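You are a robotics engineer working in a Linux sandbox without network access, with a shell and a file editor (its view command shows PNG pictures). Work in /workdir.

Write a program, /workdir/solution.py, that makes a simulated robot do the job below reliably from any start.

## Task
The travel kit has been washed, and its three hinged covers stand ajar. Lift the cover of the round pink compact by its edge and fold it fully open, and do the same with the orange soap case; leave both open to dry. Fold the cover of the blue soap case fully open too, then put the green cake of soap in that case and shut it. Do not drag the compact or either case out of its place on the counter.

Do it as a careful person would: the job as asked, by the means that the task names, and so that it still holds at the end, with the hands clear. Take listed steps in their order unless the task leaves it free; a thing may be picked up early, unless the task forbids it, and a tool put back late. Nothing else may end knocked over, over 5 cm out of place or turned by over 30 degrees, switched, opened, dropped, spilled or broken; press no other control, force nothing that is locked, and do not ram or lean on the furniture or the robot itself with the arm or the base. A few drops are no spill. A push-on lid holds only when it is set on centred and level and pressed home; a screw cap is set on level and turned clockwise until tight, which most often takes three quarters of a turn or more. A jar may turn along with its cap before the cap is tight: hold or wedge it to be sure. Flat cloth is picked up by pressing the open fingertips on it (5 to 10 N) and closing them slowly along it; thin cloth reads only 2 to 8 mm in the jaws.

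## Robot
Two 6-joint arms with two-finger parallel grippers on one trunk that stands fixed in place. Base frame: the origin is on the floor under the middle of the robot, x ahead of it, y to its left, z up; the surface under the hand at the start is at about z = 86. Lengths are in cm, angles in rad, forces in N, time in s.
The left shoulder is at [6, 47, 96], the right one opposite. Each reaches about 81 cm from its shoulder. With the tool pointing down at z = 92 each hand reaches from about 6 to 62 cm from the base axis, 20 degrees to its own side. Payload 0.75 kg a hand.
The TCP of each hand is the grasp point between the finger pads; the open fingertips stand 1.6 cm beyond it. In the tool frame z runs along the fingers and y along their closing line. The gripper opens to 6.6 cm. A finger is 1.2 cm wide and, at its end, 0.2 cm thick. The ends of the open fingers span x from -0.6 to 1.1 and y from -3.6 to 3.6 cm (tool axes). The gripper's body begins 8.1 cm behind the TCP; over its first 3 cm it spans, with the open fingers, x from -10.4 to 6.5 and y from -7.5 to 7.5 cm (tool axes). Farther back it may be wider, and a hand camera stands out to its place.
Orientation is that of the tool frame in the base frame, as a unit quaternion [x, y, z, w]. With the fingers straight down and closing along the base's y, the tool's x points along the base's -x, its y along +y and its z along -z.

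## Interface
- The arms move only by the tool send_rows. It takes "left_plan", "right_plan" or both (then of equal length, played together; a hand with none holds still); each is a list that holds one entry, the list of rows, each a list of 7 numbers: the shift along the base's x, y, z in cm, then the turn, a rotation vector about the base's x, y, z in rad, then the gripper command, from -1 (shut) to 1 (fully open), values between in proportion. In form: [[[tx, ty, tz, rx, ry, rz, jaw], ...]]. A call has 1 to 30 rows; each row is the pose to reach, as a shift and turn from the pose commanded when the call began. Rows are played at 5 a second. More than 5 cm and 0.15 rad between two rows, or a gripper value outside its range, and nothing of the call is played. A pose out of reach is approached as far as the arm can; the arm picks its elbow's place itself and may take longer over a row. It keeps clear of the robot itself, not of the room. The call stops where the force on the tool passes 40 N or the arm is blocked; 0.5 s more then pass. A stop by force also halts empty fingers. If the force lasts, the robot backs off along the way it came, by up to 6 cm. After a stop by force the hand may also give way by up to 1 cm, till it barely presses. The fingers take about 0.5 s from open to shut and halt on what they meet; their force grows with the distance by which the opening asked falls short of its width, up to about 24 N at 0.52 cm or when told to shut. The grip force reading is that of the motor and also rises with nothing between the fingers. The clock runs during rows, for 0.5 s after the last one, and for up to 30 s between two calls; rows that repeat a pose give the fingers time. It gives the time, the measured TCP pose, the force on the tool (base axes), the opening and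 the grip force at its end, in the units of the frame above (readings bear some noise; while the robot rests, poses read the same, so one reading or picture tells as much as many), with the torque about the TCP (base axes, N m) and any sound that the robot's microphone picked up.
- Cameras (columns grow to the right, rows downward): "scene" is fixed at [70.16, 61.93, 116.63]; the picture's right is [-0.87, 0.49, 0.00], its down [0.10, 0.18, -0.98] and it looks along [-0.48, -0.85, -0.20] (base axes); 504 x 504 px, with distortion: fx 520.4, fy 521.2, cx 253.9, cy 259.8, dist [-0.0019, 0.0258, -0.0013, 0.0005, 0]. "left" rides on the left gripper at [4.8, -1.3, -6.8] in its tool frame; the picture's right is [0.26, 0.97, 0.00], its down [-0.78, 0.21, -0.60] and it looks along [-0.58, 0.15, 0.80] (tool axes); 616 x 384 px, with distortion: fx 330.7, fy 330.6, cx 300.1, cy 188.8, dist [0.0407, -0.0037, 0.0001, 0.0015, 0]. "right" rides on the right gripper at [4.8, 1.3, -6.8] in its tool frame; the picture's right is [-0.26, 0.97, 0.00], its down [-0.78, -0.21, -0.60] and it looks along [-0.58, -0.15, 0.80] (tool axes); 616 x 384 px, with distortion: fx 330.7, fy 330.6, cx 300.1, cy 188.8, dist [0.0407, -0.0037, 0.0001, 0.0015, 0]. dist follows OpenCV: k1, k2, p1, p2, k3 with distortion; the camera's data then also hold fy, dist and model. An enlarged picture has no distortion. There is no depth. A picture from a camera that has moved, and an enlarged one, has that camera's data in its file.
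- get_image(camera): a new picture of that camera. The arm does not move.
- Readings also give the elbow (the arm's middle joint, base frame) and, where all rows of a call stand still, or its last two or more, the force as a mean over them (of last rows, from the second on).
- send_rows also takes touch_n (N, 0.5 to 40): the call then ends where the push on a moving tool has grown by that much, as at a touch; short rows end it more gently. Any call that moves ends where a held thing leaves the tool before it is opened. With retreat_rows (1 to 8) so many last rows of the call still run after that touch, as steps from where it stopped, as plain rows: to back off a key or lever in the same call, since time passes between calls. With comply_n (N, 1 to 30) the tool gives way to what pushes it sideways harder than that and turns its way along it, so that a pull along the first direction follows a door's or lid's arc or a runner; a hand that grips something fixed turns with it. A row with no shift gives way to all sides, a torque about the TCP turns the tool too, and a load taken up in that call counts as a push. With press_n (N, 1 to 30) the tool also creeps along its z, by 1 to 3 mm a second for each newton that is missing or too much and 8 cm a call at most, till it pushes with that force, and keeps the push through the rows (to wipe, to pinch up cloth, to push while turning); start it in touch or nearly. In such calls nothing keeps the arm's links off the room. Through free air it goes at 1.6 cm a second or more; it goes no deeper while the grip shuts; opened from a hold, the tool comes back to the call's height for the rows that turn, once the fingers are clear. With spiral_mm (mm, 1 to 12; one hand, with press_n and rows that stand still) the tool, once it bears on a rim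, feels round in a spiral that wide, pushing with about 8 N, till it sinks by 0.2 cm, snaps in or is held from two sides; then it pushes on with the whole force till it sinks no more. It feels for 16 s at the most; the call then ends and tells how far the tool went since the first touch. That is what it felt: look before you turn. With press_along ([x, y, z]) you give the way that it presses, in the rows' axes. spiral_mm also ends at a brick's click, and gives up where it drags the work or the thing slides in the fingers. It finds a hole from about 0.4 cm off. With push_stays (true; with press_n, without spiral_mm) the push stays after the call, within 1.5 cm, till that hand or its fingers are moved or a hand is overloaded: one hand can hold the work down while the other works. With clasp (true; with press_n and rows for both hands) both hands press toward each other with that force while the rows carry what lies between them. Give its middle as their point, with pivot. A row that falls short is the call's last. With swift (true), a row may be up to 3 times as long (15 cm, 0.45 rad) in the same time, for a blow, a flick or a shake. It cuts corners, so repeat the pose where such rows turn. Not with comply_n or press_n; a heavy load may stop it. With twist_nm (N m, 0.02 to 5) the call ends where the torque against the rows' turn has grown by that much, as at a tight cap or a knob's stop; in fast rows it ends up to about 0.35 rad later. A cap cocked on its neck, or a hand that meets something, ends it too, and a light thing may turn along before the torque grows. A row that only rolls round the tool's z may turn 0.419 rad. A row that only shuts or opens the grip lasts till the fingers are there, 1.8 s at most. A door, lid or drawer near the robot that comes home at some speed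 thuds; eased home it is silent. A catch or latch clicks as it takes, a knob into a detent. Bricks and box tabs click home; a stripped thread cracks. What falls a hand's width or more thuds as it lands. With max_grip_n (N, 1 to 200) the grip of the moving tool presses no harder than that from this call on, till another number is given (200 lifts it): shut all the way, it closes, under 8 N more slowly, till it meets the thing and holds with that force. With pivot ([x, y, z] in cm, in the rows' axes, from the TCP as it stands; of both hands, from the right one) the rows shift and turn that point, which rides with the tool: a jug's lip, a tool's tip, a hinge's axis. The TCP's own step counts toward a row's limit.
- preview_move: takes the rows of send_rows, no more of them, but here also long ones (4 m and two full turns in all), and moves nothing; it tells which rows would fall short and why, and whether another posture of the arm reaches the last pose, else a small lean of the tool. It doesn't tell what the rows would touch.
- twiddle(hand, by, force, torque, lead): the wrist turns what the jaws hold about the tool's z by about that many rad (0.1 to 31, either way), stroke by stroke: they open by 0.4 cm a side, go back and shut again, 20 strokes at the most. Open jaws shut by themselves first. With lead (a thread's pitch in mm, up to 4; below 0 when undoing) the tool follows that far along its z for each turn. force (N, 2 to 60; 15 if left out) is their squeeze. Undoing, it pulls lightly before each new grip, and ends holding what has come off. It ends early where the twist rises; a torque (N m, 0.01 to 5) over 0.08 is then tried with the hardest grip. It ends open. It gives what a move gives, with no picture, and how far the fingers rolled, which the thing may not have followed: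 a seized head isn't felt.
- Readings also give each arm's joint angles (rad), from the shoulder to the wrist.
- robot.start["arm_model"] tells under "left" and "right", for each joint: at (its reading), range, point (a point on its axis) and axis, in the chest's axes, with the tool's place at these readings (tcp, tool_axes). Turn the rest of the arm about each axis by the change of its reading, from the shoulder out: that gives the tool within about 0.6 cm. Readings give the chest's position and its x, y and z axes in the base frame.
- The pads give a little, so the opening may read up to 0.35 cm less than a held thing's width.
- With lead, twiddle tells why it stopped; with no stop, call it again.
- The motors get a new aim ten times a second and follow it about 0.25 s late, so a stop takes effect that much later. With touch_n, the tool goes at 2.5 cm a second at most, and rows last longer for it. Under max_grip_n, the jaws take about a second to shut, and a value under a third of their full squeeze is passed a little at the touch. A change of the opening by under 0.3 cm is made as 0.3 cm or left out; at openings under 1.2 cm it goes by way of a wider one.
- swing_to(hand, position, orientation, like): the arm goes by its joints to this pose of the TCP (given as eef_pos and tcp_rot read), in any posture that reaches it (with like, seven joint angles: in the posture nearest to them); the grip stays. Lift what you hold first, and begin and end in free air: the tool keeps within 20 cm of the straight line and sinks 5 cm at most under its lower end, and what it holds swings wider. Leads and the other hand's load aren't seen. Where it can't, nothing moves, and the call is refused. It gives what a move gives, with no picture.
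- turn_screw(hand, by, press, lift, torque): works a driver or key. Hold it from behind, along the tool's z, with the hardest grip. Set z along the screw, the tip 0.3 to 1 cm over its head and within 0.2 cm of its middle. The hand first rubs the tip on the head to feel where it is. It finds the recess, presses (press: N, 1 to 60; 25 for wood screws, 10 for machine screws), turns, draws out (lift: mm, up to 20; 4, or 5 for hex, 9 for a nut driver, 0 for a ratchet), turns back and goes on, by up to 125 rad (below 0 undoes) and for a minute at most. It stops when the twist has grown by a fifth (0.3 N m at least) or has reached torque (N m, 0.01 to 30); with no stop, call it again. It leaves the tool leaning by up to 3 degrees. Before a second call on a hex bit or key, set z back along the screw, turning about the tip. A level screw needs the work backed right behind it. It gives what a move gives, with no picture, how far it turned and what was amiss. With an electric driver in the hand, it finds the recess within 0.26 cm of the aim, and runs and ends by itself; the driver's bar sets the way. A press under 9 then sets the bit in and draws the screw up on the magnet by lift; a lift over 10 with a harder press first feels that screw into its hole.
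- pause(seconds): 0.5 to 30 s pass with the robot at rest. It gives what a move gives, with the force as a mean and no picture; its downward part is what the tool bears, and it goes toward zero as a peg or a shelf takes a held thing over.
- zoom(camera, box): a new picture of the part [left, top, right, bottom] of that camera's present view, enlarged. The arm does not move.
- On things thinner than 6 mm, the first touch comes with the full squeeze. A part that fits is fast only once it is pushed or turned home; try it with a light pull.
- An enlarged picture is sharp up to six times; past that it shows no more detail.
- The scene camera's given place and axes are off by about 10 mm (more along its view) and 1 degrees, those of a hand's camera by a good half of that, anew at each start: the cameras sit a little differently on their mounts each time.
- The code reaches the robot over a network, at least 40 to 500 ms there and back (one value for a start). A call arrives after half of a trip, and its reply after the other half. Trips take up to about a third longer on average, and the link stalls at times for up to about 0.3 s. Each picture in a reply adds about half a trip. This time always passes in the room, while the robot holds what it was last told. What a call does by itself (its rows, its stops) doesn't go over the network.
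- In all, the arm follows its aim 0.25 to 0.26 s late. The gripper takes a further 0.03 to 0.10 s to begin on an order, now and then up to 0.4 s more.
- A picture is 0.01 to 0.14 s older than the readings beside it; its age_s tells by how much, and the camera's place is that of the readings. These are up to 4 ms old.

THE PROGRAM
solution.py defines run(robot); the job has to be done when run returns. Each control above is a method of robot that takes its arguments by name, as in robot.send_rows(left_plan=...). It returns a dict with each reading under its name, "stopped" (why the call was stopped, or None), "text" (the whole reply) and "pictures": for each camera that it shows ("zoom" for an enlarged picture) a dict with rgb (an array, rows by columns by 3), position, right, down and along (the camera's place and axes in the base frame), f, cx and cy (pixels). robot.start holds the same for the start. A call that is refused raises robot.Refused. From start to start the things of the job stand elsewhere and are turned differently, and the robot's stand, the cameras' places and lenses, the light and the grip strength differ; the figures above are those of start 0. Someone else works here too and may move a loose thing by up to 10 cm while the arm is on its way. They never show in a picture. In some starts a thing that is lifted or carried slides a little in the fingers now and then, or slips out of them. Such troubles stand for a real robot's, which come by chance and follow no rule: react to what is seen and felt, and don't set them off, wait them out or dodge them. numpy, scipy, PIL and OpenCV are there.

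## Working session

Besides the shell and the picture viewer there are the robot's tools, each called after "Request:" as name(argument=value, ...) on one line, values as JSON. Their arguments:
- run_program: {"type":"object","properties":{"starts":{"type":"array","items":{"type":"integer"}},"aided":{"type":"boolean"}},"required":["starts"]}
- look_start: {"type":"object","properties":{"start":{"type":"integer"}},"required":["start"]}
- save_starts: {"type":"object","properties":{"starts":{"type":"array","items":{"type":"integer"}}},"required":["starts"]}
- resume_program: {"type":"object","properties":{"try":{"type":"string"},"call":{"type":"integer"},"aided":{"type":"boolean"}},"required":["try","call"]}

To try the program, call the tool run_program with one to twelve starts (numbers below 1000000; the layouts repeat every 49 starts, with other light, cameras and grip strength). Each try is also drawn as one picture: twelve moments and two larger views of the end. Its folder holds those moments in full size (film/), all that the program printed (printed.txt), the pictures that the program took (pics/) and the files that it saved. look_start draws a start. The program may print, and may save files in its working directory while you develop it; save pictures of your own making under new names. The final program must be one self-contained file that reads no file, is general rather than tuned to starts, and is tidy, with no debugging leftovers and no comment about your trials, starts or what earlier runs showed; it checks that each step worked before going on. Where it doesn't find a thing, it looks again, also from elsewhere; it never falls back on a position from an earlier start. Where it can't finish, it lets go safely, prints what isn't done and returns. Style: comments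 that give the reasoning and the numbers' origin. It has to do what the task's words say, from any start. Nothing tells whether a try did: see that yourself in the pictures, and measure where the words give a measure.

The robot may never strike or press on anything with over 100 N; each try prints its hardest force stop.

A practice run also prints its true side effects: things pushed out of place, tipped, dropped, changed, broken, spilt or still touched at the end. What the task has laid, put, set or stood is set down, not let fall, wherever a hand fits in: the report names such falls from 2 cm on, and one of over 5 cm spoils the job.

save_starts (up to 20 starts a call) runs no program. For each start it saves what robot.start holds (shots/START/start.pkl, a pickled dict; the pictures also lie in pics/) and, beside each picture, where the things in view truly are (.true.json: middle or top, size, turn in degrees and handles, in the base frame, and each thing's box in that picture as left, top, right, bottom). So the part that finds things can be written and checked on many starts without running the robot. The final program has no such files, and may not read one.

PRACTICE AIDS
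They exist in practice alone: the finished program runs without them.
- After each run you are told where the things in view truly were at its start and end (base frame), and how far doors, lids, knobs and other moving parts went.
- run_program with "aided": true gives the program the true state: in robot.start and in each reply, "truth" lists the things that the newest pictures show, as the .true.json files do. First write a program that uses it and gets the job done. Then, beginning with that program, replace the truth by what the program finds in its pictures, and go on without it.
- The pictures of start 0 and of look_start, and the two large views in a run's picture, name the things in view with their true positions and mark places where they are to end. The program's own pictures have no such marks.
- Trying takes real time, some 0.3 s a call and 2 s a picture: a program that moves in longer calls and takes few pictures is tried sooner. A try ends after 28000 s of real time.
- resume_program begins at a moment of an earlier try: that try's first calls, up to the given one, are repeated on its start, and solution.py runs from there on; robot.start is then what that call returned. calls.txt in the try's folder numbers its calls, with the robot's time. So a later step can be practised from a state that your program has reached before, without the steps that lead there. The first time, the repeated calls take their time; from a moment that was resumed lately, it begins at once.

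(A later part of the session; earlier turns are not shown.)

```bash
cd /workdir; cat src/70_job.py
```

```text
# ---------------------------------------------------------------- the job

NEAR_ENOUGH = 5 * DEG  # a cover's angle is measured to about 1.5 degrees
PRESS_FORCES = (9, 16, 23, 29, 35)  # N, tried in turn till the catch clicks; a catch takes up to about 25
IN_PLACE = 2.3  # the strokes shift a case by up to 1.5 cm, and its first place is known to 0.8 cm
JAMMED = 0.7  # the hinge's stop ends a stroke within a step and a half, 0.6 cm of opening
SOAP_GRIP = 15  # N
ATTEMPTS = 8
# Spots to look at (ahead, and to the arm's own side), so that the counter within reach shows twice.
OVERVIEW = ((48, 28), (48, 12), (28, 0), (32, 20))


class Job:
    def __init__(self, robot):
        self.world = World()
        self.arms = [Arm(robot, self.world, side) for side in SIDES]
        self.working = self.arms[0]
        self.view = None  # the last picture from a lookout
        self.around = []  # the last pictures round a place where a thing was sought
        self.blue_home = None  # where the blue case stood at first
        self.lookouts = {}  # for each thing, the arm and posture from which its cover was last measured

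    def take(self, arm):
        """Let this arm work; the other one gets out of its way."""
        if self.working is not arm:
            self.working.park()
        self.working = arm

    def overview(self, distance=44, swing=0.0):
        """Pictures of the counter from each hand."""
        views = []
        for arm in self.arms:
            self.take(arm)
            views += arm.views_of([(np.array([x, -SIDES[arm.side] * y, COUNTER]), distance, swing) for x, y in OVERVIEW])
        return views

    def survey(self):
        """Calibrate the cameras and find all four things."""
        for arm in self.arms:
            arm.park()
        views = self.overview()
        for side in SIDES:
            any(self.world.learn_mount(view) for view in views if view.side == side)
        for thing in self.world.things:
            for swing in (0.5, -0.5, None):
                if self.world.find(views, thing):
                    break
                if swing is None:
                    raise GiveUp(f"{thing.name} is nowhere to be seen")
                views += self.overview(38, swing)
        self.blue_home = self.world.blue.frame()[0]

    def locate(self, thing):
        """Look for a thing afresh: round its last place, then all over the counter."""
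        self.around, last = [], thing.frame()[0]
        for arm in sorted(self.arms, key=lambda arm: arm is not self.working):
            self.take(arm)
            self.around += arm.views_of([(last, 40, 0), (last, 33, 0.5), (last, 33, -0.5)])
            if self.world.find(self.around, thing):
                return
        if not self.world.find(self.around + self.overview(), thing):
            raise GiveUp(f"{thing.name} is nowhere to be seen")

    def measure(self, arm, thing, lookout, touched=False):
        """Measure a thing from close by. Tells whether it is about as it was believed to be. Once it
        was touched, its cover may stand at any angle."""
        believed = thing.pose
        self.take(arm)
        arm.travel(lookout)
        arm.set_opening(FULL_GAP)
        self.view = arm.look()
        if (touched or not self.world.track(self.view, thing, GOOD_FIT)) and not self.world.find([self.view], thing):
            self.locate(thing)
            self.take(arm)
            arm.travel(lookout)
        return np.all(np.abs(thing.pose - believed) < [1.5, 1.5, 6 * DEG, 2.5 * DEG])

    def reach_for(self, arm, thing, lookout, poses):
        """Measure a thing and bring the hand to the first of these poses in its frame. Tells whether
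        the thing is still there, so that the hand may go on."""
        for _ in range(2):
            if not self.measure(arm, thing, lookout):
                return False
            place, tool, opening, _ = thing.placed(poses)[0]
            arm.set_opening(opening)
            arm.travel(arm.joints(place, tool), pace=2)
            # This closest picture counts most. If the fingers hide too much, a second look from
            # the lookout has to do for showing that nobody moved the thing.
            self.world.loosen(thing, NEW_SPREAD / 12)
            if self.world.track(arm.look(), thing, least_seen=0.15):
                break
        return True

    def spread(self, arm, poses):
        """Put the fingers in under a cover and spread them."""
        place, tool, _, _ = poses[1]
        arm.line(place - 1.5 * tool[:, 2] + 0.15 * UP, tool)
        arm.settle()
        arm.line(place + 0.15 * UP, tool, pace=0.7)
        sunk = 0.2  # what finger and rim give under the load; the readings correct it
        for _ in range(2):
            arm.follow([arm.leaning(place - sunk * UP, tool, HOLD_DOWN)], pace=1.5, touching=True)
            sunk = place[2] - arm.pose()[0][2]
        if sunk > 0.9:
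            raise Blocked("the lower finger does not meet the base")
        # Joints stick and jump in a pause, so only the last steps go singly, to feel for the hinge's stop.
        steps = [(arm.leaning(place - sunk * UP, tool, HOLD_DOWN), opening) for place, tool, opening, _ in poses[1:-1]]
        done, away = 0, poses[-1]
        for step in range(max(len(steps) - 3, 1), len(steps)):
            arm.stroke(steps[done:step + 1])
            done = step
            if arm.gap < steps[done][1] - 0.25:
                break
        # Fingers that stall well before the stop have caught on the base. If they just shut, the
        # base might come along; so they go back through the stroke, still holding it down.
        if arm.gap < steps[done][1] - JAMMED:
            arm.stroke([(q, min(opening, arm.gap)) for q, opening in steps[done::-1]])
            done, away = 0, poses[0]
        # The lower finger lets go of the base before the fingers shut, or it would drag it along.
        place, tool, _, _ = poses[done + 1]
        arm.follow([arm.joints(place + (0.1 - sunk) * UP, tool)], openings=[max(arm.gap - 0.4, 0)], touching=True)
        arm.set_opening(0)
        arm.line(away[0] + 0.1 * UP, away[1])

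    def push(self, arm, poses):
        """Push a thing along, or a cover toward shut. A cover that gets there is pressed home."""
        _, (place, tool, _, _), *stroke, clear, away = poses
        arm.line(place, tool)
        arm.follow([arm.joints(place, tool) for place, tool, _, _ in stroke], pace=0.5, touching=True)
        place, _, _, angle = stroke[-1]
        for force in PRESS_FORCES if angle == 0 else ():
            arm.follow([arm.leaning(place - 0.2 * UP, tool, force)], pace=0.5, hold=2, touching=True)
            if arm.clicked:
                break
        arm.line(*clear[:2], pace=0.7)
        arm.line(*away[:2])

    def stands_at(self, thing, goal):
        if goal:  # only a stroke against the hinge's stop ends at an exact angle
            return thing.pose[3] > goal - (NEAR_ENOUGH if goal == thing.shape.full_open else 15 * DEG)
        # A cover that only rests on its catch stands 2.5 degrees open: the click tells better.
        return thing.pose[3] < (NEAR_ENOUGH if any(arm.clicked for arm in self.arms) else 1 * DEG)

    def move_cover(self, thing, goal):
        """Work on a cover, stroke by stroke, till it is seen to stand at this angle."""
        thing.least_open = min(thing.least_open, goal)
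        for _ in range(ATTEMPTS):
            if self.stands_at(thing, goal):
                return
            choices = opening_choices(thing, goal) if goal else islice(shutting_choices(self.arms, thing), 300)
            arm, lookout, poses = best_plan(self.arms, thing, choices)
            self.lookouts[thing] = arm, lookout
            if self.reach_for(arm, thing, lookout, poses):
                arm.clicked = False
                try:
                    (self.spread if goal else self.push)(arm, thing.placed(poses))
                except Blocked:
                    arm.withdraw(0)
                self.world.reset(thing, [*thing.pose[:3], min(poses[-1][3], thing.shape.full_open)])
                self.measure(arm, thing, lookout, touched=True)
        if not self.stands_at(thing, goal):
            raise GiveUp(f"the cover of {thing.name} stays at {thing.pose[3] / DEG:.0f} degrees")

    def lift_blue_early(self):
        """The first stroke on the blue cover needs the hand low beside the case. Where the other covers
        will stand in its way once open, it is done now; that cover is still folded open in its turn."""
        compact, orange, blue, _ = self.world.things
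        now, _ = weigh(self.arms, blue, opening_choices(blue, HALF_OPEN))
        with compact.supposed_open(self.world.free_angle(compact)), orange.supposed_open(self.world.free_angle(orange)):
            later, _ = weigh(self.arms, blue, opening_choices(blue, HALF_OPEN))
        if later > now + 5:  # about the cost of having only half a centimetre of room
            self.move_cover(blue, HALF_OPEN)

    def open_cover(self, thing):
        """Fold a cover fully open, or for now as far as it keeps out of the blue cover's way."""
        self.move_cover(thing, self.world.free_angle(thing))

    def leave_open(self):
        """Make sure that the two covers stand fully open in the end."""
        for thing in self.world.things[:2]:
            if thing in self.lookouts:
                arm, lookout = self.lookouts[thing]
                self.world.loosen(thing, NEW_SPREAD / 5)
                self.measure(arm, thing, lookout)
            self.move_cover(thing, thing.shape.full_open)

    def soap_in_hand(self, arm, grip):
        """Where the soap truly sits in the hand (the TCP's pose in its frame), from a picture."""
        view, (place, tool) = arm.look(), arm.pose()
        heading = tool @ grip[1].T
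        spread = np.zeros((7, 7))
        spread[:3, :3] = tool @ np.diag([0.7, 0.15, 0.5]) ** 2 @ tool.T
        spread[3:6, 3:6] = tool @ np.diag(np.array([3, 8, 2]) * DEG) ** 2 @ tool.T
        spread[6, 6] = 1
        origin = place - heading @ grip[0]
        fit = Fit(view, self.world.soap, origin, heading, 0, spread)
        heading = turn(fit.change[3:6]) @ heading
        return (place - origin - fit.change[:3]) @ heading, heading.T @ tool

    def carry(self, carry):
        """From just before the soap: take it, carry it low to its target and set it down."""
        arm, grip = carry.arm, tips_at(GRIP_HEIGHT, carry.take)
        (place, tool), = self.world.soap.placed([grip])
        arm.line(place - 2 * tool[:, 2], tool)
        arm.settle()
        arm.line(place, tool, pace=0.7)
        arm.settle()
        arm.set_opening(0, max_grip_n=SOAP_GRIP)
        if not 4.6 < arm.gap < 5.3:  # the soap alone reads 5.1; with a case's wall it reads 5.4
            raise Blocked("the fingers did not close on the soap's width")
        soap = (Soap.base - grip[0]) @ grip[1]
        start = raised(place, tool, soap)
        _, route = carry_route(arm, start, raised(*release_pose(carry.target, soap, carry.leave), soap), soap)
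        if route is None:
            raise Blocked("there is no way for the soap")
        arm.line(*start)
        arm.follow(route, pace=2)
        grip = self.soap_in_hand(arm, grip)
        place, tool = release_pose(carry.target, (Soap.base - grip[0]) @ grip[1], carry.leave)
        arm.line(place + UP, tool, pace=0.7)
        arm.settle()
        if carry.target.shape is Case:
            self.let_into_case(arm, place, tool)
        else:
            arm.line(place, tool, pace=0.5)
        arm.withdraw(FULL_GAP)

    def let_into_case(self, arm, place, tool):
        """Let the soap go as low in the case as the fingers can open. Fingers that bear on the walls
        would lift the case, so they close a little again before they rise."""
        for higher in (0, 0.35, 0.7, 1.2):
            arm.line(place + higher * UP, tool, pace=0.5)
            arm.set_opening(RELEASE_GAP)
            let_go = arm.gap > RELEASE_GAP - 0.1
            arm.set_opening(arm.gap - 0.4)
            if let_go:
                arm.line(place + (higher + 2) * UP, tool)
                arm.set_opening(FULL_GAP)
                if arm.gap > FULL_GAP - 0.2:
                    return

    def rake(self, pushed, thing, choices):
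        """Push something by the best of these strokes, which are given in a thing's frame."""
        arm, lookout, poses = best_plan(self.arms, thing, choices)
        if self.reach_for(arm, thing, lookout, poses):
            try:
                self.push(arm, thing.placed(poses))
            except Blocked:
                arm.withdraw(0)
            self.world.reset(pushed, [*arm.pose()[0][:2], *pushed.pose[2:]])

    def find_soap(self):
        """Look for the soap, and tell whether it lies flat. After a slip it may lean on the case or
        stand on its edge instead, and is then brushed down."""
        soap, blue = self.world.soap, self.world.blue
        try:
            self.locate(soap)
            return True
        except GiveUp:
            patch = self.world.green_patch(self.around)
            if patch is None:
                raise
        self.world.reset(soap, [*patch[0][:2], *soap.pose[2:]])
        self.rake(soap, blue, brushing_choices(blue, *patch))
        return False

    def move_soap(self, into_case, slack=1.2):
        """One try at carrying the soap. Tells whether it is then seen in the case."""
        soap, blue = self.world.soap, self.world.blue
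        plan = plan_soap(self.world, self.arms, into_case, slack)
        if plan is None:
            self.rake(soap, soap, shoving_choices(self.arms, soap))
            self.locate(soap)
            return False
        carry, lookout, beside = plan
        arm, grip = carry.arm, backed_off((*tips_at(GRIP_HEIGHT, carry.take), FULL_GAP, 0))
        if carry.target is blue and not self.measure(arm, blue, beside):
            return False
        if not self.reach_for(arm, soap, lookout, [grip]):
            return False
        try:
            self.carry(carry)
            self.world.reset(soap, [*carry.target.pose[:3], 0])
        except Blocked:
            self.world.reset(soap, [*arm.pose()[0][:2], *soap.pose[2:]])
            arm.withdraw(FULL_GAP)
        for _ in range(ATTEMPTS // 2):
            if carry.target is blue:
                self.measure(arm, blue, beside, touched=True)
                if self.world.soap_in_case(self.view):
                    return True
            if self.find_soap():
                return False
        raise GiveUp("the soap does not come to lie flat")

    def open_blue(self):
        """Fold the blue cover open. Where it would come to hang over the soap, that is moved away first."""
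        for _ in range(ATTEMPTS):
            now = awkwardness(self.arms, self.world.soap)
            with self.world.blue.supposed_open(Case.full_open):
                if awkwardness(self.arms, self.world.soap) <= now + 2:
                    break
            self.move_soap(into_case=False)
        self.move_cover(self.world.blue, Case.full_open)

    def put_soap_in(self):
        if not any(self.move_soap(True, 1.2 + 0.6 * attempt) for attempt in range(2 * ATTEMPTS)):
            raise GiveUp("the soap does not get into the case")
        self.world.things.remove(self.world.soap)  # it goes with the case now

    def put_blue_back(self):
        """Soap that slips can knock the blue case aside. Once shut, it is then slid back to its place,
        along one of its edges at a time."""
        blue = self.world.blue
        for pushes_left in range(ATTEMPTS // 2, -1, -1):
            origin, heading = blue.frame()
            off = (self.blue_home - origin) @ heading
            if np.linalg.norm(off) < IN_PLACE:
                return
            if not pushes_left:
                raise GiveUp("the blue case stays out of its place")
            way = np.round(np.arctan2(off[1], off[0]) / (90 * DEG)) * 90 * DEG
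            self.rake(blue, blue, slides(blue, way, np.abs(off).max(), 2.2))  # over the rim of a flat tray
            self.world.reset(blue, [*self.blue_home[:2], *blue.pose[2:]])
            self.locate(blue)
            self.move_cover(blue, 0)

    def rest(self):
        """Draw the working arm back. Each move on a thing has let go of it by now, blocked or not."""
        with suppress(Blocked):
            self.working.park()

    def persist(self, step):
        """Do a step. It goes by what it sees, so it can be begun again if a move on the way is blocked.
        If it finds no way on, something may have been misjudged: all is looked at again from elsewhere."""
        for swing in (0.5, -0.5):
            try:
                return step()
            except Blocked:
                self.rest()
            except GiveUp:
                views = self.overview(38, swing)
                for thing in self.world.things:
                    self.world.find(views, thing)
        return step()


def run(robot):
    job = Job(robot)
    world = job.world
    steps = [("finding the things", job.survey),
             ("making room for the blue cover", job.lift_blue_early),
             ("opening the compact", partial(job.open_cover, world.compact)),
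             ("opening the orange case", partial(job.open_cover, world.orange)),
             ("opening the blue case", job.open_blue),
             ("putting the soap in", job.put_soap_in),
             ("shutting the blue case", partial(job.move_cover, world.blue, 0)),
             ("checking the open covers", job.leave_open),
             ("checking the blue case's place", job.put_blue_back)]
    try:
        while steps:
            job.persist(steps[0][1])
            steps.pop(0)
    except (GiveUp, Blocked) as trouble:
        print(f"Stopped: {trouble}. Not done: {', '.join(name for name, _ in steps)}.")
    job.rest()
```

```bash
cd /workdir; cat src/50_arm.py src/55_plan.py
```

```text
# ---------------------------------------------------------------- moving an arm

SAFE_ROOM = 3.0  # clearance wanted on the way; the hand's place is known to about half a centimetre
STRETCHED = CRANK + 0.8  # an elbow angle under which friction alone can read as 40 N
STOP_SAG = np.array([0, 0.6, 0.55, 0, 0, 0]) * DEG  # how far the joints sink below their command after a stop
COMPLIANCE = np.repeat([0.115, 0.27], 3) * DEG / 100  # of the joints, in rad for each N cm, from force readings


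class Blocked(Exception):
    """A move was refused, or stopped before its end."""


def joint_lag(q):
    """Where friction and weight leave each joint (rad off its command) after it has moved
    backward (first row) and forward (second row). Fitted to readings; it grows with the lever (cm)."""
    forearm = FOREARM * np.sin(q[1] + q[2])
    hand = forward("right", np.r_[0, q[1:]])[1][0, 2]
    reach, lever = UPPER_ARM * np.sin(q[1] + CRANK) + forearm + 4 * hand, forearm + 6 * hand
    return np.array([[0.15, 0.056 * reach, 0.03 * lever - 0.1, 0.1, 0.11 + 0.29 * hand, 0.1],
                     [-0.2, 0.008 * reach, 0.012 * lever - 0.48, -0.1, -0.14, -0.2]]) * DEG


def between(postures, step=0.1, parts=None):
    """Postures along the way through these: at most `step` rad apart, or so many for each leg."""
    return np.vstack([np.linspace(a, b, (parts or int(np.abs(b - a).max() / step) + 1) + 1)[1:]
                      for a, b in zip(postures, postures[1:])])


class Arm:
    """Moves one arm along paths of joint readings, commanding ahead by each joint's lag."""

    def __init__(self, robot, world, side):
        self.robot, self.world, self.side = robot, world, side
        self.clicked = False  # whether a catch was heard
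        self.read(robot.start)
        self.opening = FULL_GAP  # as commanded
        self.command = self.aim = self.q
        self.forwards = np.zeros(6, int)  # the way that each joint last moved
        self.extra_lag = np.zeros((2, 6))
        self.in_step = False  # whether self.command is what the robot holds
        # High in front of the own shoulder, out of the other arm's way.
        self.parked = inverse(side, shoulder(side) + [22, 0, 19], about_y(np.pi))

    def read(self, reply):
        self.reply = reply
        self.clicked |= "heard: click" in reply.get("text", "")
        self.q = np.delete(reply[self.side + "_joint angles"], 2)  # the third reading is a dummy
        self.gap = reply[self.side + "_finger_gap"]

    def call(self, control, **arguments):
        try:
            self.read(getattr(self.robot, control)(**arguments))
        except self.robot.Refused as refusal:
            self.aim = self.q
            raise Blocked(refusal) from refusal

    def pose(self, q=None):
        return self.world.tool_pose(self.side, self.q if q is None else q)

    def joints(self, place, tool):
        return self.world.joints(self.side, place, tool)

    def leaning(self, place, tool, force):
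        """The joint aims at which the hand, borne at this pose, presses down with this force."""
        q = self.joints(place, tool)
        levers = np.array([self.pose(q + nudge)[0][2] - place[2] for nudge in np.eye(6) * 1e-4]) / 1e-4
        return q - COMPLIANCE * levers * force

    def room(self, postures, opening=FULL_GAP, but=()):
        """The least clearances of the hand and forearm: from the things, from clutter and from the
        counter. The fingers are let 2 cm nearer to the counter than the hand's body."""
        points, lowest = [], np.inf
        for q in postures:
            place, tool = self.pose(q)
            forearm = about_z(SIDES[self.side] * q[0]) @ about_y(q[1] + q[2])
            points += [hand_points(opening) @ tool.T + place, FOREARM_END @ forearm.T + place - WRIST_TO_TCP * tool[:, 2]]
            lowest = min(lowest, points[-2][-len(HAND_BODY):, 2].min(), points[-2][:, 2].min() + 2)
        return np.r_[self.world.clearance(np.vstack(points), but), lowest - COUNTER - 0.5]

    def send(self, steps, **options):
        """Play (joint command, opening) steps. The robot takes rows relative to its last command."""
        stops = 0
        while steps:
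            commands = [self.command] + [q for q, _ in steps]
            steps = [(q, opening) for last, (goal, opening) in zip(commands, steps)
                     for q in np.linspace(last, goal, self.rows_between(last, goal, 4.5) + 1)[1:]]
            place, tool = forward(self.side, self.command)
            rows = []
            for q, opening in steps[:18]:  # 18 rows turn the tool by well under half a turn
                to_place, to_tool = forward(self.side, q)
                rows.append([*(to_place - place), *turn_vector(to_tool @ tool.T), 2 * opening / FULL_GAP - 1])
            self.call("send_rows", **{self.side + "_plan": [np.array(rows).tolist()]}, **options)
            if not self.reply["stopped"]:
                (self.command, self.opening), steps = steps[len(rows) - 1], steps[len(rows):]
                continue
            self.command, self.in_step, stops = self.q - STOP_SAG, False, stops + 1
            row = re.search(r"row (\d+).*passed its limit", self.reply["stopped"])
            if not row or self.q[2] > STRETCHED or stops > 6:
                self.aim = self.q
                raise Blocked(self.reply["stopped"])
            steps = steps[int(row[1]) - 1:]  # only friction: the move goes on

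    def rows_between(self, q0, q1, pace):
        """Rows needed at `pace` cm a row; a row may turn the tool by 0.15 rad at most."""
        place0, tool0 = forward(self.side, q0)
        place1, tool1 = forward(self.side, q0 + (q1 - q0) / 100)
        return max(1, int(np.ceil(max(100 * np.linalg.norm(place1 - place0) / pace, np.abs(q1 - q0).max() / 0.15,
                                      100 * np.linalg.norm(turn_vector(tool1 @ tool0.T)) / 0.11))))

    def follow(self, path, pace=3.0, hold=1, touching=False, openings=None, **options):
        """Go through these postures. If openings are given, the fingers take each before its move."""
        steps, opening = [(self.command, self.opening)], self.opening
        for k, goal in enumerate(path):
            if openings and openings[k] != opening:
                opening = openings[k]
                steps.append((steps[-1][0], opening))
            count = max(self.rows_between(self.aim, goal, pace), self.rows_between(goal, self.aim, pace))
            self.forwards = np.where(np.abs(goal - self.aim) > 0.03 * DEG, goal > self.aim, self.forwards).astype(int)
            steps += [(aim - (joint_lag(aim) + self.extra_lag)[self.forwards, range(6)], opening)
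                      for aim in np.linspace(self.aim, goal, count + 1)[1:]]
            self.aim = goal
        self.send(steps[1:] + steps[-1:] * hold, **options)
        if not touching:  # each move ends about 1 mm off by chance, so the lag is learnt slowly
            self.extra_lag[self.forwards, range(6)] += 0.15 * np.clip(self.q - self.aim, -0.4 * DEG, 0.4 * DEG)

    def stroke(self, steps):
        """Work on something through these (posture, opening) steps. The fingers move half-way
        through each step of the hand, so that neither gets far ahead."""
        postures, openings = zip(*steps)
        self.follow(between(postures, parts=2), openings=np.repeat(openings, 2)[1:-1].tolist(), touching=True)

    def line(self, place, tool, pace=1.5, **options):
        """Move the TCP straight to a pose."""
        start, start_tool = self.pose(self.aim)
        swing = turn_vector(tool @ start_tool.T)
        count = int(max(np.linalg.norm(place - start) / 1.5, np.linalg.norm(swing) / 0.1)) + 1
        path = [self.joints(start + share * (place - start), turn(share * swing) @ start_tool)
                for share in np.arange(1, count + 1) / count]
        if joint_margin(np.array(path)) < -0.12:
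            raise Blocked("a straight move leaves the arm's reach")
        self.follow(path, pace=pace, **options)

    def settle(self, tolerance=0.25):
        """Correct what is left between the aim and the readings."""
        goal = self.aim
        for _ in range(2):
            if np.linalg.norm(forward(self.side, self.q)[0] - forward(self.side, goal)[0]) < tolerance:
                break
            self.aim = self.q
            self.follow([goal])

    def set_opening(self, opening, **options):
        if opening != self.opening or options:
            self.send([(self.command, opening)] * 3, **options)

    def withdraw(self, opening):
        """Let go of whatever the fingers hold or bear on, and back off along them."""
        self.set_opening(opening, max_grip_n=200)
        place, tool = self.pose(self.aim)
        self.follow([self.joints(place - step * tool[:, 2] + 0.2 * UP, tool) for step in (1.5, 3, 4.5)], pace=1.5)

    def get_in_step(self):
        """Only a swing gives the robot an absolute command; a short one upward is harmless."""
        q = np.clip(self.q - [0, 0.05, 0, 0, 0, 0], JOINT_LOW - 0.1, JOINT_HIGH + 0.05)
        place, tool = forward(self.side, q)
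        self.call("swing_to", hand=self.side, position=place.tolist(), like=np.insert(q, 2, 0).tolist(),
                  orientation=Rotation.from_matrix(tool).as_quat().tolist())
        self.command, self.aim, self.in_step = q, self.q, not self.reply["stopped"]

    def retreats(self, q):
        """Postures ever farther back from this one: along the fingers and up, then with the shoulder
        and elbow drawn in."""
        place, tool = self.pose(q)
        for back, up in ((0, 0), (3, 0), (3, 3), (0, 5)):
            near = self.joints(place - back * tool[:, 2] + up * UP, tool)
            yield near if joint_margin(near) > 0 and np.abs(near - q).max() < 0.8 else q
        for share, lift in ((0.3, 0), (0.3, 0.2), (0.6, 0), (0.6, 0.3), (1, 0), (1, 0.3)):
            yield q + (share * (self.parked - q) - [0, lift, 0, 0, 0, 0]) * [0, 1, 1, 0, 0, 0]

    def route(self, start, goal, opening):
        """The shortest of some ways between two postures that has as much room as its ends, or else
        the one with most room. Room from the things counts most, for theirs is measured exactly."""
        wanted = np.clip(self.room([start, goal], opening) - 0.2, 0.2, SAFE_ROOM)
        routes = []
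        for corners in zip(self.retreats(start), self.retreats(goal)):
            route = [start, *corners, goal] if routes else [start, goal]
            lacking = np.maximum(wanted - self.room(between(route, 0.04), opening), 0)
            routes.append(([3, 1, 1] @ (lacking / np.maximum(wanted, 1)) ** 2, route))
            if not lacking.any():
                break
        return min(routes, key=lambda entry: entry[0])[1]

    def travel(self, goal, pace=3.0):
        if not self.in_step:
            self.get_in_step()
        self.follow(between(self.route(self.aim, goal, self.opening), 0.4), pace=pace, hold=2)

    def look(self):
        picture = self.robot.get_image(camera=self.side)["pictures"][self.side]
        view = View(picture, self.side, FULL_GAP if self.opening == FULL_GAP else self.gap)
        self.world.set_camera(view)
        return view

    def viewpoint(self, target, distance, tool, up=0.08):
        """The posture for seeing `target` between the open fingers, `up` rad over the picture's middle."""
        offset, mount = camera_mount(self.side)
        return self.joints(target - tool @ (offset + distance * unit(mount @ [0, -up, 1])), tool)

    def overhead(self, target, distance, swing=0.0):
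        """A posture for seeing a spot from above, from the shoulder's side turned by `swing`."""
        heading = np.arctan2(*(target - shoulder(self.side))[1::-1]) + swing
        for lean in np.array([-8, 0, 8, 16, 24, 32]) * DEG:
            q = self.viewpoint(target, distance, about_z(heading) @ about_y(np.pi - lean))
            if joint_margin(q) > 0 and q[2] > STRETCHED - 0.1 and min(self.room([q])) > 1:
                return q
        return None

    def views_of(self, spots):
        """Pictures from above of those (place, distance, swing) that the arm can get to see."""
        views = []
        for spot in spots:
            q = self.overhead(*spot)
            if q is not None:
                self.travel(q)
                self.set_opening(FULL_GAP)
                views.append(self.look())
        return views

    def lookout(self, thing, near, opening):
        """A posture for a close picture of a thing, with its cost. Best is one that differs little
        from the posture `near`, so that the arm errs alike in both, and from where the hand has a
        free way to it with this opening."""
        tool, target = self.pose(near)[1], thing.frame()[0] + 3.5 * UP
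        upright = unit(np.cross(tool[:, 2], -UP) + 1e-6 * tool[:, 1])
        there = np.minimum(self.room([near], opening), SAFE_ROOM)
        found = [(1.0, self.overhead(target, 27))]
        for distance, steeper in product((21, 25, 30), (0, 0.3, 0.6, 0.9, -0.3)):
            q = self.viewpoint(target, distance, turn(steeper * upright) @ tool, up=0.17)
            # Seen from under 35 degrees, a thing stands before clutter that may be of its colour.
            steep = unit(self.world.camera_pose(self.side, q)[0] - target)[2] > np.sin(35 * DEG)
            if steep and joint_margin(q) > 0 and np.abs(q - near).max() < 1.5 and q[2] > STRETCHED - 0.15:
                room = np.minimum(self.room([q]), self.room(between([q, near], 0.06), opening))
                if min(room - np.minimum(there, 1.5)) > -0.3:
                    found.append((shortfall(min(room - there) + SAFE_ROOM, SAFE_ROOM) + 0.02 * len(found), q))
                if min(room - there) > -0.2:
                    break
        return min((f for f in found if f[1] is not None), key=lambda f: f[0], default=(np.inf, None))

    def park(self):
        self.travel(self.parked)


# ---------------------------------------------------------------- choosing a stroke
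# A stroke is a list of poses (place, tool axes, opening, cover angle) in a thing's frame. The first and
# the last are clear of the thing.

APPROACH = 4.0  # the fingers go in and out along their own axis by this far
LEAST_ROOM = -0.45  # the hand's shape and the clutter's parts of the counter are drawn generously


def backed_off(pose, distance=APPROACH):
    place, tool, *rest = pose
    return (place - distance * tool[:, 2], tool, *rest)


def weigh(arms, thing, choices):
    """Of these (cost, stroke) choices, the one that an arm can do with most reach and room to spare.
    Gives its whole cost, and the plan: that arm, a lookout for measuring the thing, and the stroke."""
    ranked = []
    for (own_cost, poses), arm in product(choices, arms):
        postures = np.array([arm.joints(place, tool) for place, tool, _, _ in thing.placed(poses)])
        jerk = np.abs(np.diff(postures[1:-1], axis=0)).max()  # large where the wrist is nearly straight
        if jerk < 0.8:
            ranked.append((own_cost + posture_cost(postures) + 0.2 * jerk, arm, postures, poses))
    least, best = np.inf, None
    for cost, arm, postures, poses in sorted(ranked, key=lambda choice: choice[0]):
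        if cost >= least:
            break
        room = np.min([arm.room([postures[k]], poses[k][2], [thing]) for k in (0, 1, -1, -2, *range(2, len(poses) - 2, 2))], 0)
        # An open case tips over at a touch on its cover, so room from the things counts most.
        cost += 3 * shortfall(min(room), SAFE_ROOM) + 20 * shortfall(room[0], 1.2)
        if min(room) > LEAST_ROOM and cost < least:
            extra, lookout = arm.lookout(thing, postures[0], poses[0][2])
            if cost + extra < least:
                least, best = cost + extra, (arm, lookout, poses)
    return least, best


def best_plan(arms, thing, choices):
    _, best = weigh(arms, thing, choices)
    if best is None:
        raise GiveUp(f"no hand can get at {thing.name}")
    return best
```

```bash
cd /workdir; cat src/10_base.py src/20_things.py
```

```text
"""Opens the compact and both soap cases of the travel kit, puts the soap into the blue case and shuts it.

Things are found and measured by fitting their outlines to pictures of the hand cameras, and the same
fits calibrate the arms. Every move on a thing is planned in that thing's frame, is preceded by a fresh
look at it, and is followed by another that checks the result. Lengths are in cm, angles in rad.
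"""
import re
from contextlib import contextmanager, suppress
from copy import copy
from functools import cache, partial
from heapq import heappop, heappush
from itertools import islice, product
from typing import NamedTuple

import cv2
import numpy as np
from scipy.ndimage import map_coordinates
from scipy.spatial.transform import Rotation

DEG = np.pi / 180
UP = np.array([0.0, 0.0, 1.0])
COUNTER = 86.0  # height of the counter, from the robot's description
SIDES = {"left": -1, "right": 1}


class GiveUp(Exception):
    """A step cannot be done."""


def turn(vector):
    return cv2.Rodrigues(np.asarray(vector, float))[0]


def turn_vector(matrix):
    return Rotation.from_matrix(matrix).as_rotvec()


def about_y(angle):
    c, s = np.cos(angle), np.sin(angle)
    return np.array([[c, 0, s], [0, 1, 0], [-s, 0, c]])


def about_z(angle):
    c, s = np.cos(angle), np.sin(angle)
    return np.array([[c, -s, 0], [s, c, 0], [0, 0, 1]])


def unit(vector):
    return vector / np.linalg.norm(vector)


def axes(first, second):
    """A right-handed frame along `first`, its second axis as near to `second` as can be."""
    first = unit(first)
    second = unit(second - first * (second @ first))
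    return np.c_[first, second, np.cross(first, second)]


def wrap(angle):
    return (angle + np.pi) % (2 * np.pi) - np.pi


def shortfall(value, wanted):
    """A planning cost: 0 where a margin is as large as wanted, 1 where there is none."""
    return max(0.0, 1 - value / wanted) ** 2


# ---------------------------------------------------------------- arm and hand geometry
# Link lengths and joint ranges are those of robot.start["arm_model"]; the upper arm has a
# 6 cm crank at the elbow. Joints: waist, shoulder, elbow, forearm roll, wrist pitch, tool roll.

UPPER_ARM, FOREARM, WRIST_TO_TCP, CRANK = 30.594, 30.0, 19.97, np.arctan2(6, 30)
# The ranges are narrowed so that the arm is never quite stretched and the wrist never straight:
# the robot's own solver then has one posture to choose from.
JOINT_LOW = np.array([-2.9, -1.7, CRANK + 0.22, -2.95, 0.22, -2.95])
JOINT_HIGH = np.array([2.9, 1.17, 2.95, 2.95, 2.12, 2.95])


def shoulder(side):
    return np.array([6.0, -47.0 * SIDES[side], 96.0])


def forward(side, q):
    """Place and axes of the TCP at these joint angles."""
    s = SIDES[side]
    waist = about_z(s * q[0])
    forearm = waist @ about_y(q[1] + q[2])
    tool = forearm @ about_z(s * q[3]) @ about_y(q[4]) @ about_z(s * q[5])
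    elbow = shoulder(side) + UPPER_ARM * (waist @ about_y(q[1] + CRANK))[:, 2]
    return elbow + FOREARM * forearm[:, 2] + WRIST_TO_TCP * tool[:, 2], tool


def inverse(side, place, tool):
    """Joint angles for a TCP pose, elbow up. Out of reach, the elbow comes out below its range."""
    s = SIDES[side]
    wrist = place - WRIST_TO_TCP * tool[:, 2] - shoulder(side)
    heading = np.arctan2(wrist[1], wrist[0])
    cosine = (wrist @ wrist - UPPER_ARM ** 2 - FOREARM ** 2) / (2 * UPPER_ARM * FOREARM)
    bend = np.arccos(np.clip(cosine, -1, 1))
    lean = (np.arctan2(np.hypot(*wrist[:2]), wrist[2])
            - np.arctan2(FOREARM * np.sin(bend), UPPER_ARM + FOREARM * np.cos(bend)))
    m = (about_z(heading) @ about_y(lean + bend)).T @ tool
    return np.array([s * heading, lean - CRANK, bend + CRANK, s * np.arctan2(m[1, 2], m[0, 2]),
                     np.arccos(np.clip(m[2, 2], -1, 1)), s * np.arctan2(m[2, 1], -m[2, 0])])


def joint_margin(q):
    """How far (rad) these postures stay inside the joint ranges; below 0 they are unusable."""
    return min(np.min(q - JOINT_LOW), np.min(JOINT_HIGH - q))


def posture_cost(q):
    """The planning cost of these postures. With its elbow bent by under 0.65 rad, an arm reads
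    its joints' friction as up to 40 N, which sets off the force stop."""
    margin, bend = joint_margin(q), np.min(q[..., 2]) - CRANK
    return shortfall(margin, 0.25) + 30 * shortfall(bend, 0.85) + shortfall(bend, 1.3) if margin > 0 else np.inf


FULL_GAP, TIP = 6.6, 1.6  # widest opening; fingertips beyond the TCP


def finger_section(back):
    """A finger's cross-section `back` cm behind its tip, as measured in pictures of the hand:
    its two edges along the tool's x, and its inner and outer face beyond half the opening."""
    return (np.minimum(0.69 + 0.28 * back, 2.95), -np.minimum(0.3 + 0.36 * back, 2.8),
            0.02 + 0.095 * np.minimum(back, 4.6), np.minimum(0.15 + 0.47 * back, 2.65))


def finger_points(backs, across):
    high, low, inner, outer = finger_section(backs)
    return np.vstack([np.c_[low + (high - low) * share, face, TIP - backs]
                      for share in np.linspace(0, 1, across) for face in (inner, outer)])


def block_points(x0, x1, half_y, back0, back1):
    """Points on a block: close together on its edges, lest a thin cover pass between them."""
    spans = ((x0, x1), (-half_y, half_y), (TIP - back1, TIP - back0))

    def grid(*steps):
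        lines = [np.linspace(a, b, int((b - a) / step) + 2) for (a, b), step in zip(spans, steps)]
        return np.stack(np.meshgrid(*lines), -1).reshape(-1, 3)

    return np.unique(np.vstack([grid(*np.roll(steps, k)) for steps in ((0.6, 99, 99), (1.5, 1.5, 99)) for k in range(3)]), axis=0)


FINGER = finger_points(np.r_[np.arange(0, 5, 0.35), 5.5:9.5:1.0], 3)
# Behind the fingers: their rail, the motor and wrist, and a camera housing to either side.
HAND_BODY = np.vstack([block_points(-2, 2, 7.5, 9.4, 12), block_points(-3.7, 3.2, 3.5, 12, 23),
                       block_points(2, 6.5, 2.8, 9.4, 11.8), block_points(-11, -3.7, 2.3, 11.2, 15)])
FOREARM_END = np.array(list(product((-3, 3), (-3, 0, 3), range(-18, 1, 3))))  # along z up to the wrist


def both_fingers(points, gap):
    one = points + [0, gap / 2, 0]
    return [one, one * [1, -1, 1]]


def hand_points(gap):
    return np.vstack([*both_fingers(FINGER, gap), HAND_BODY])


def camera_mount(side):
    """The hand camera's nominal place and axes (right, down, along) in the tool frame."""
    s = SIDES[side]
    return (np.array([4.753, 1.263 * s, -6.82]),
            axes(np.array([-0.2561 * s, 0.9666, 0.0]), np.array([-0.7755, -0.2055 * s, -0.597])))


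# ---------------------------------------------------------------- the things
# A thing's frame has its origin under its middle on the counter, x toward the hinge (across the
# soap) and y along the hinge (along the soap). Sizes are measured from outlines in pictures.

def ring(half_x, half_y, radius, z):
    """A rectangle with round corners at height z."""
    angle = np.repeat(np.arange(4), 6) * np.pi / 2 + np.tile(np.linspace(0, np.pi / 2, 6), 4)
    corner = np.repeat([[1, 1], [-1, 1], [-1, -1], [1, -1]], 6, 0) * [half_x - radius, half_y - radius]
    return np.c_[corner + radius * np.c_[np.cos(angle), np.sin(angle)], np.full(24, z)]


def slab(half_x, half_y, radius, z0, z1, lower_edge=0.0, upper_edge=0.0):
    """Corner points of a rounded block; its lower and upper edges are rounded by the given radii."""
    rings = []
    for edge, z, inward in ((lower_edge, z0, 1), (upper_edge, z1, -1)):
        for angle in (0, np.pi / 4, np.pi / 2) if edge else (0,):
            inset = edge * (1 - np.sin(angle))
            rings.append(ring(half_x - inset, half_y - inset, max(radius - inset, 0.01),
                              z + inward * edge * (1 - np.cos(angle))))
    return np.vstack(rings)


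def disc(radius, z0, z1):
    angle = np.arange(32) * np.pi / 16
    return np.vstack([np.c_[radius * np.cos(angle), radius * np.sin(angle), np.full(32, z)] for z in (z0, z1)])


def pillow():
    def squarish(degrees, power):
        circle = np.c_[np.cos(degrees * DEG), np.sin(degrees * DEG)]
        return np.sign(circle) * np.abs(circle) ** (2 / power)

    outline = squarish(np.arange(0, 360, 15), 2.8) * [2.63, 4.03]
    return np.vstack([np.c_[outline * scale, np.full(24, 1.3 + 1.33 * height)]
                      for scale, height in squarish(np.arange(-75, 76, 25), 4.2)])


def box_distance(points, middle, half):
    beyond = np.abs(points - middle) - half
    return np.linalg.norm(np.maximum(beyond, 0), axis=-1) + np.minimum(beyond.max(-1), 0)


def slab_distance(points, middle, half, radius):
    """Signed distance from a block whose upright edges are rounded."""
    offset = points - middle
    aside = box_distance(offset[:, :2], 0, np.array(half[:2]) - radius)
    return box_distance(np.c_[np.maximum(aside, 0), offset[:, 2]], 0, (radius, half[2]))


class Case:
    """A soap case: an open box of 6.8 x 10 x 3.2 with 0.2 walls, and a cover with a tab."""
    hinge, ajar, full_open = np.array([3.4, 0, 3.3]), 16 * DEG, 130 * DEG
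    base = slab(3.4, 5, 1.23, 0.13, 3.12, lower_edge=0.48)
    cover = [slab(3.4, 5, 1.21, 0, 1.12, 0.52, 0.52) - [3.35, 0, 0], slab(0.5, 1.21, 0.1, 0.12, 0.4) - [6.85, 0, 0]]

    @staticmethod
    def base_distance(points):
        return np.maximum(slab_distance(points, (0, 0, 1.6), (3.4, 5, 1.6), 1.2),
                          -slab_distance(points, (0, 0, 5.3), (3.2, 4.8, 5), 1.0))

    @staticmethod
    def cover_distance(points):
        return np.minimum(slab_distance(points, (-3.4, 0, 0.55), (3.4, 5, 0.55), 1.2),
                          box_distance(points, (-7.0, 0, 0.27), (0.45, 1.2, 0.2)))


class Compact:
    """The compact: two discs of 7 cm across, with powder in the lower one."""
    hinge, ajar, full_open = np.array([3.5, 0, 1.1]), 32 * DEG, 125 * DEG
    base = disc(3.48, 0.05, 1.0)
    cover = [disc(3.43, 0, 0.56) - [3.45, 0, 0]]
    powder = disc(2.79, 1.0, 1.02)

    @staticmethod
    def base_distance(points):
        return slab_distance(points, (0, 0, 0.5), (3.5, 3.5, 0.5), 3.5)

    @staticmethod
    def cover_distance(points):
        return slab_distance(points, (-3.5, 0, 0.3), (3.5, 3.5, 0.3), 3.5)


class Soap:
    """The cake of soap: a pillow of 5.2 x 8 x 2.6."""
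    hinge, ajar, full_open = np.zeros(3), 0.0, 0.0
    base, cover = pillow(), []

    @staticmethod
    def base_distance(points):
        return box_distance(points, (0, 0, 1.3), (1.8, 3.2, 0.5)) - 0.8


def from_cover(shape, points, angle):
    """Signed distance of points in a thing's frame from its cover at this angle."""
    return shape.cover_distance((points - shape.hinge) @ about_y(angle))


class Colour(NamedTuple):
    """Hue (degrees), its width and the least saturation, from pictures under many lights."""
    hue: float
    width: float
    saturation: float
    drift: float = 0  # how much farther the hue goes toward yellow, cyan or magenta where it is overexposed


PINK, BEIGE, ORANGE = Colour(338, 22, 0.05, -16), Colour(28, 14, 0.10), Colour(27, 16, 0.20, 18)
BLUE, GREEN = Colour(221, 16, 0.20, -18), Colour(142, 19, 0.10)


class Thing:
    """A thing of the job. Its pose is (x, y, heading of its frame, angle of its cover)."""

    def __init__(self, name, shape, colour):
        self.name, self.shape, self.colour = name, shape, colour
        self.pose = None
        # A base alone has nearly the outline of a shut thing, so no cover is taken to be shut till it is pushed.
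        self.least_open = shape.ajar

    def frame(self, pose=None):
        x, y, heading, _ = self.pose if pose is None else pose
        return np.array([x, y, COUNTER]), about_z(heading)

    @contextmanager
    def supposed_at(self, pose):
        """Suppose the thing to have another pose, for planning ahead."""
        self.pose, known = pose, self.pose
        yield
        self.pose = known

    def supposed_open(self, angle):
        return self.supposed_at(np.r_[self.pose[:3], angle])

    def solids(self, angle):
        """The convex parts in the thing's frame, the base first."""
        return [self.shape.base] + [part @ about_y(angle).T + self.shape.hinge for part in self.shape.cover]

    def placed(self, poses):
        """Tool poses (place, axes, ...) in the thing's frame, taken to the base frame."""
        origin, heading = self.frame()
        return [(origin + heading @ place, heading @ tool, *rest) for place, tool, *rest in poses]

    def distance(self, points):
        """Signed distance of points in the base frame from the thing."""
        origin, heading = self.frame()
        local = (points - origin) @ heading
        distance = self.shape.base_distance(local)
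        if self.shape.cover:
            distance = np.minimum(distance, from_cover(self.shape, local, self.pose[3]))
        return distance
```

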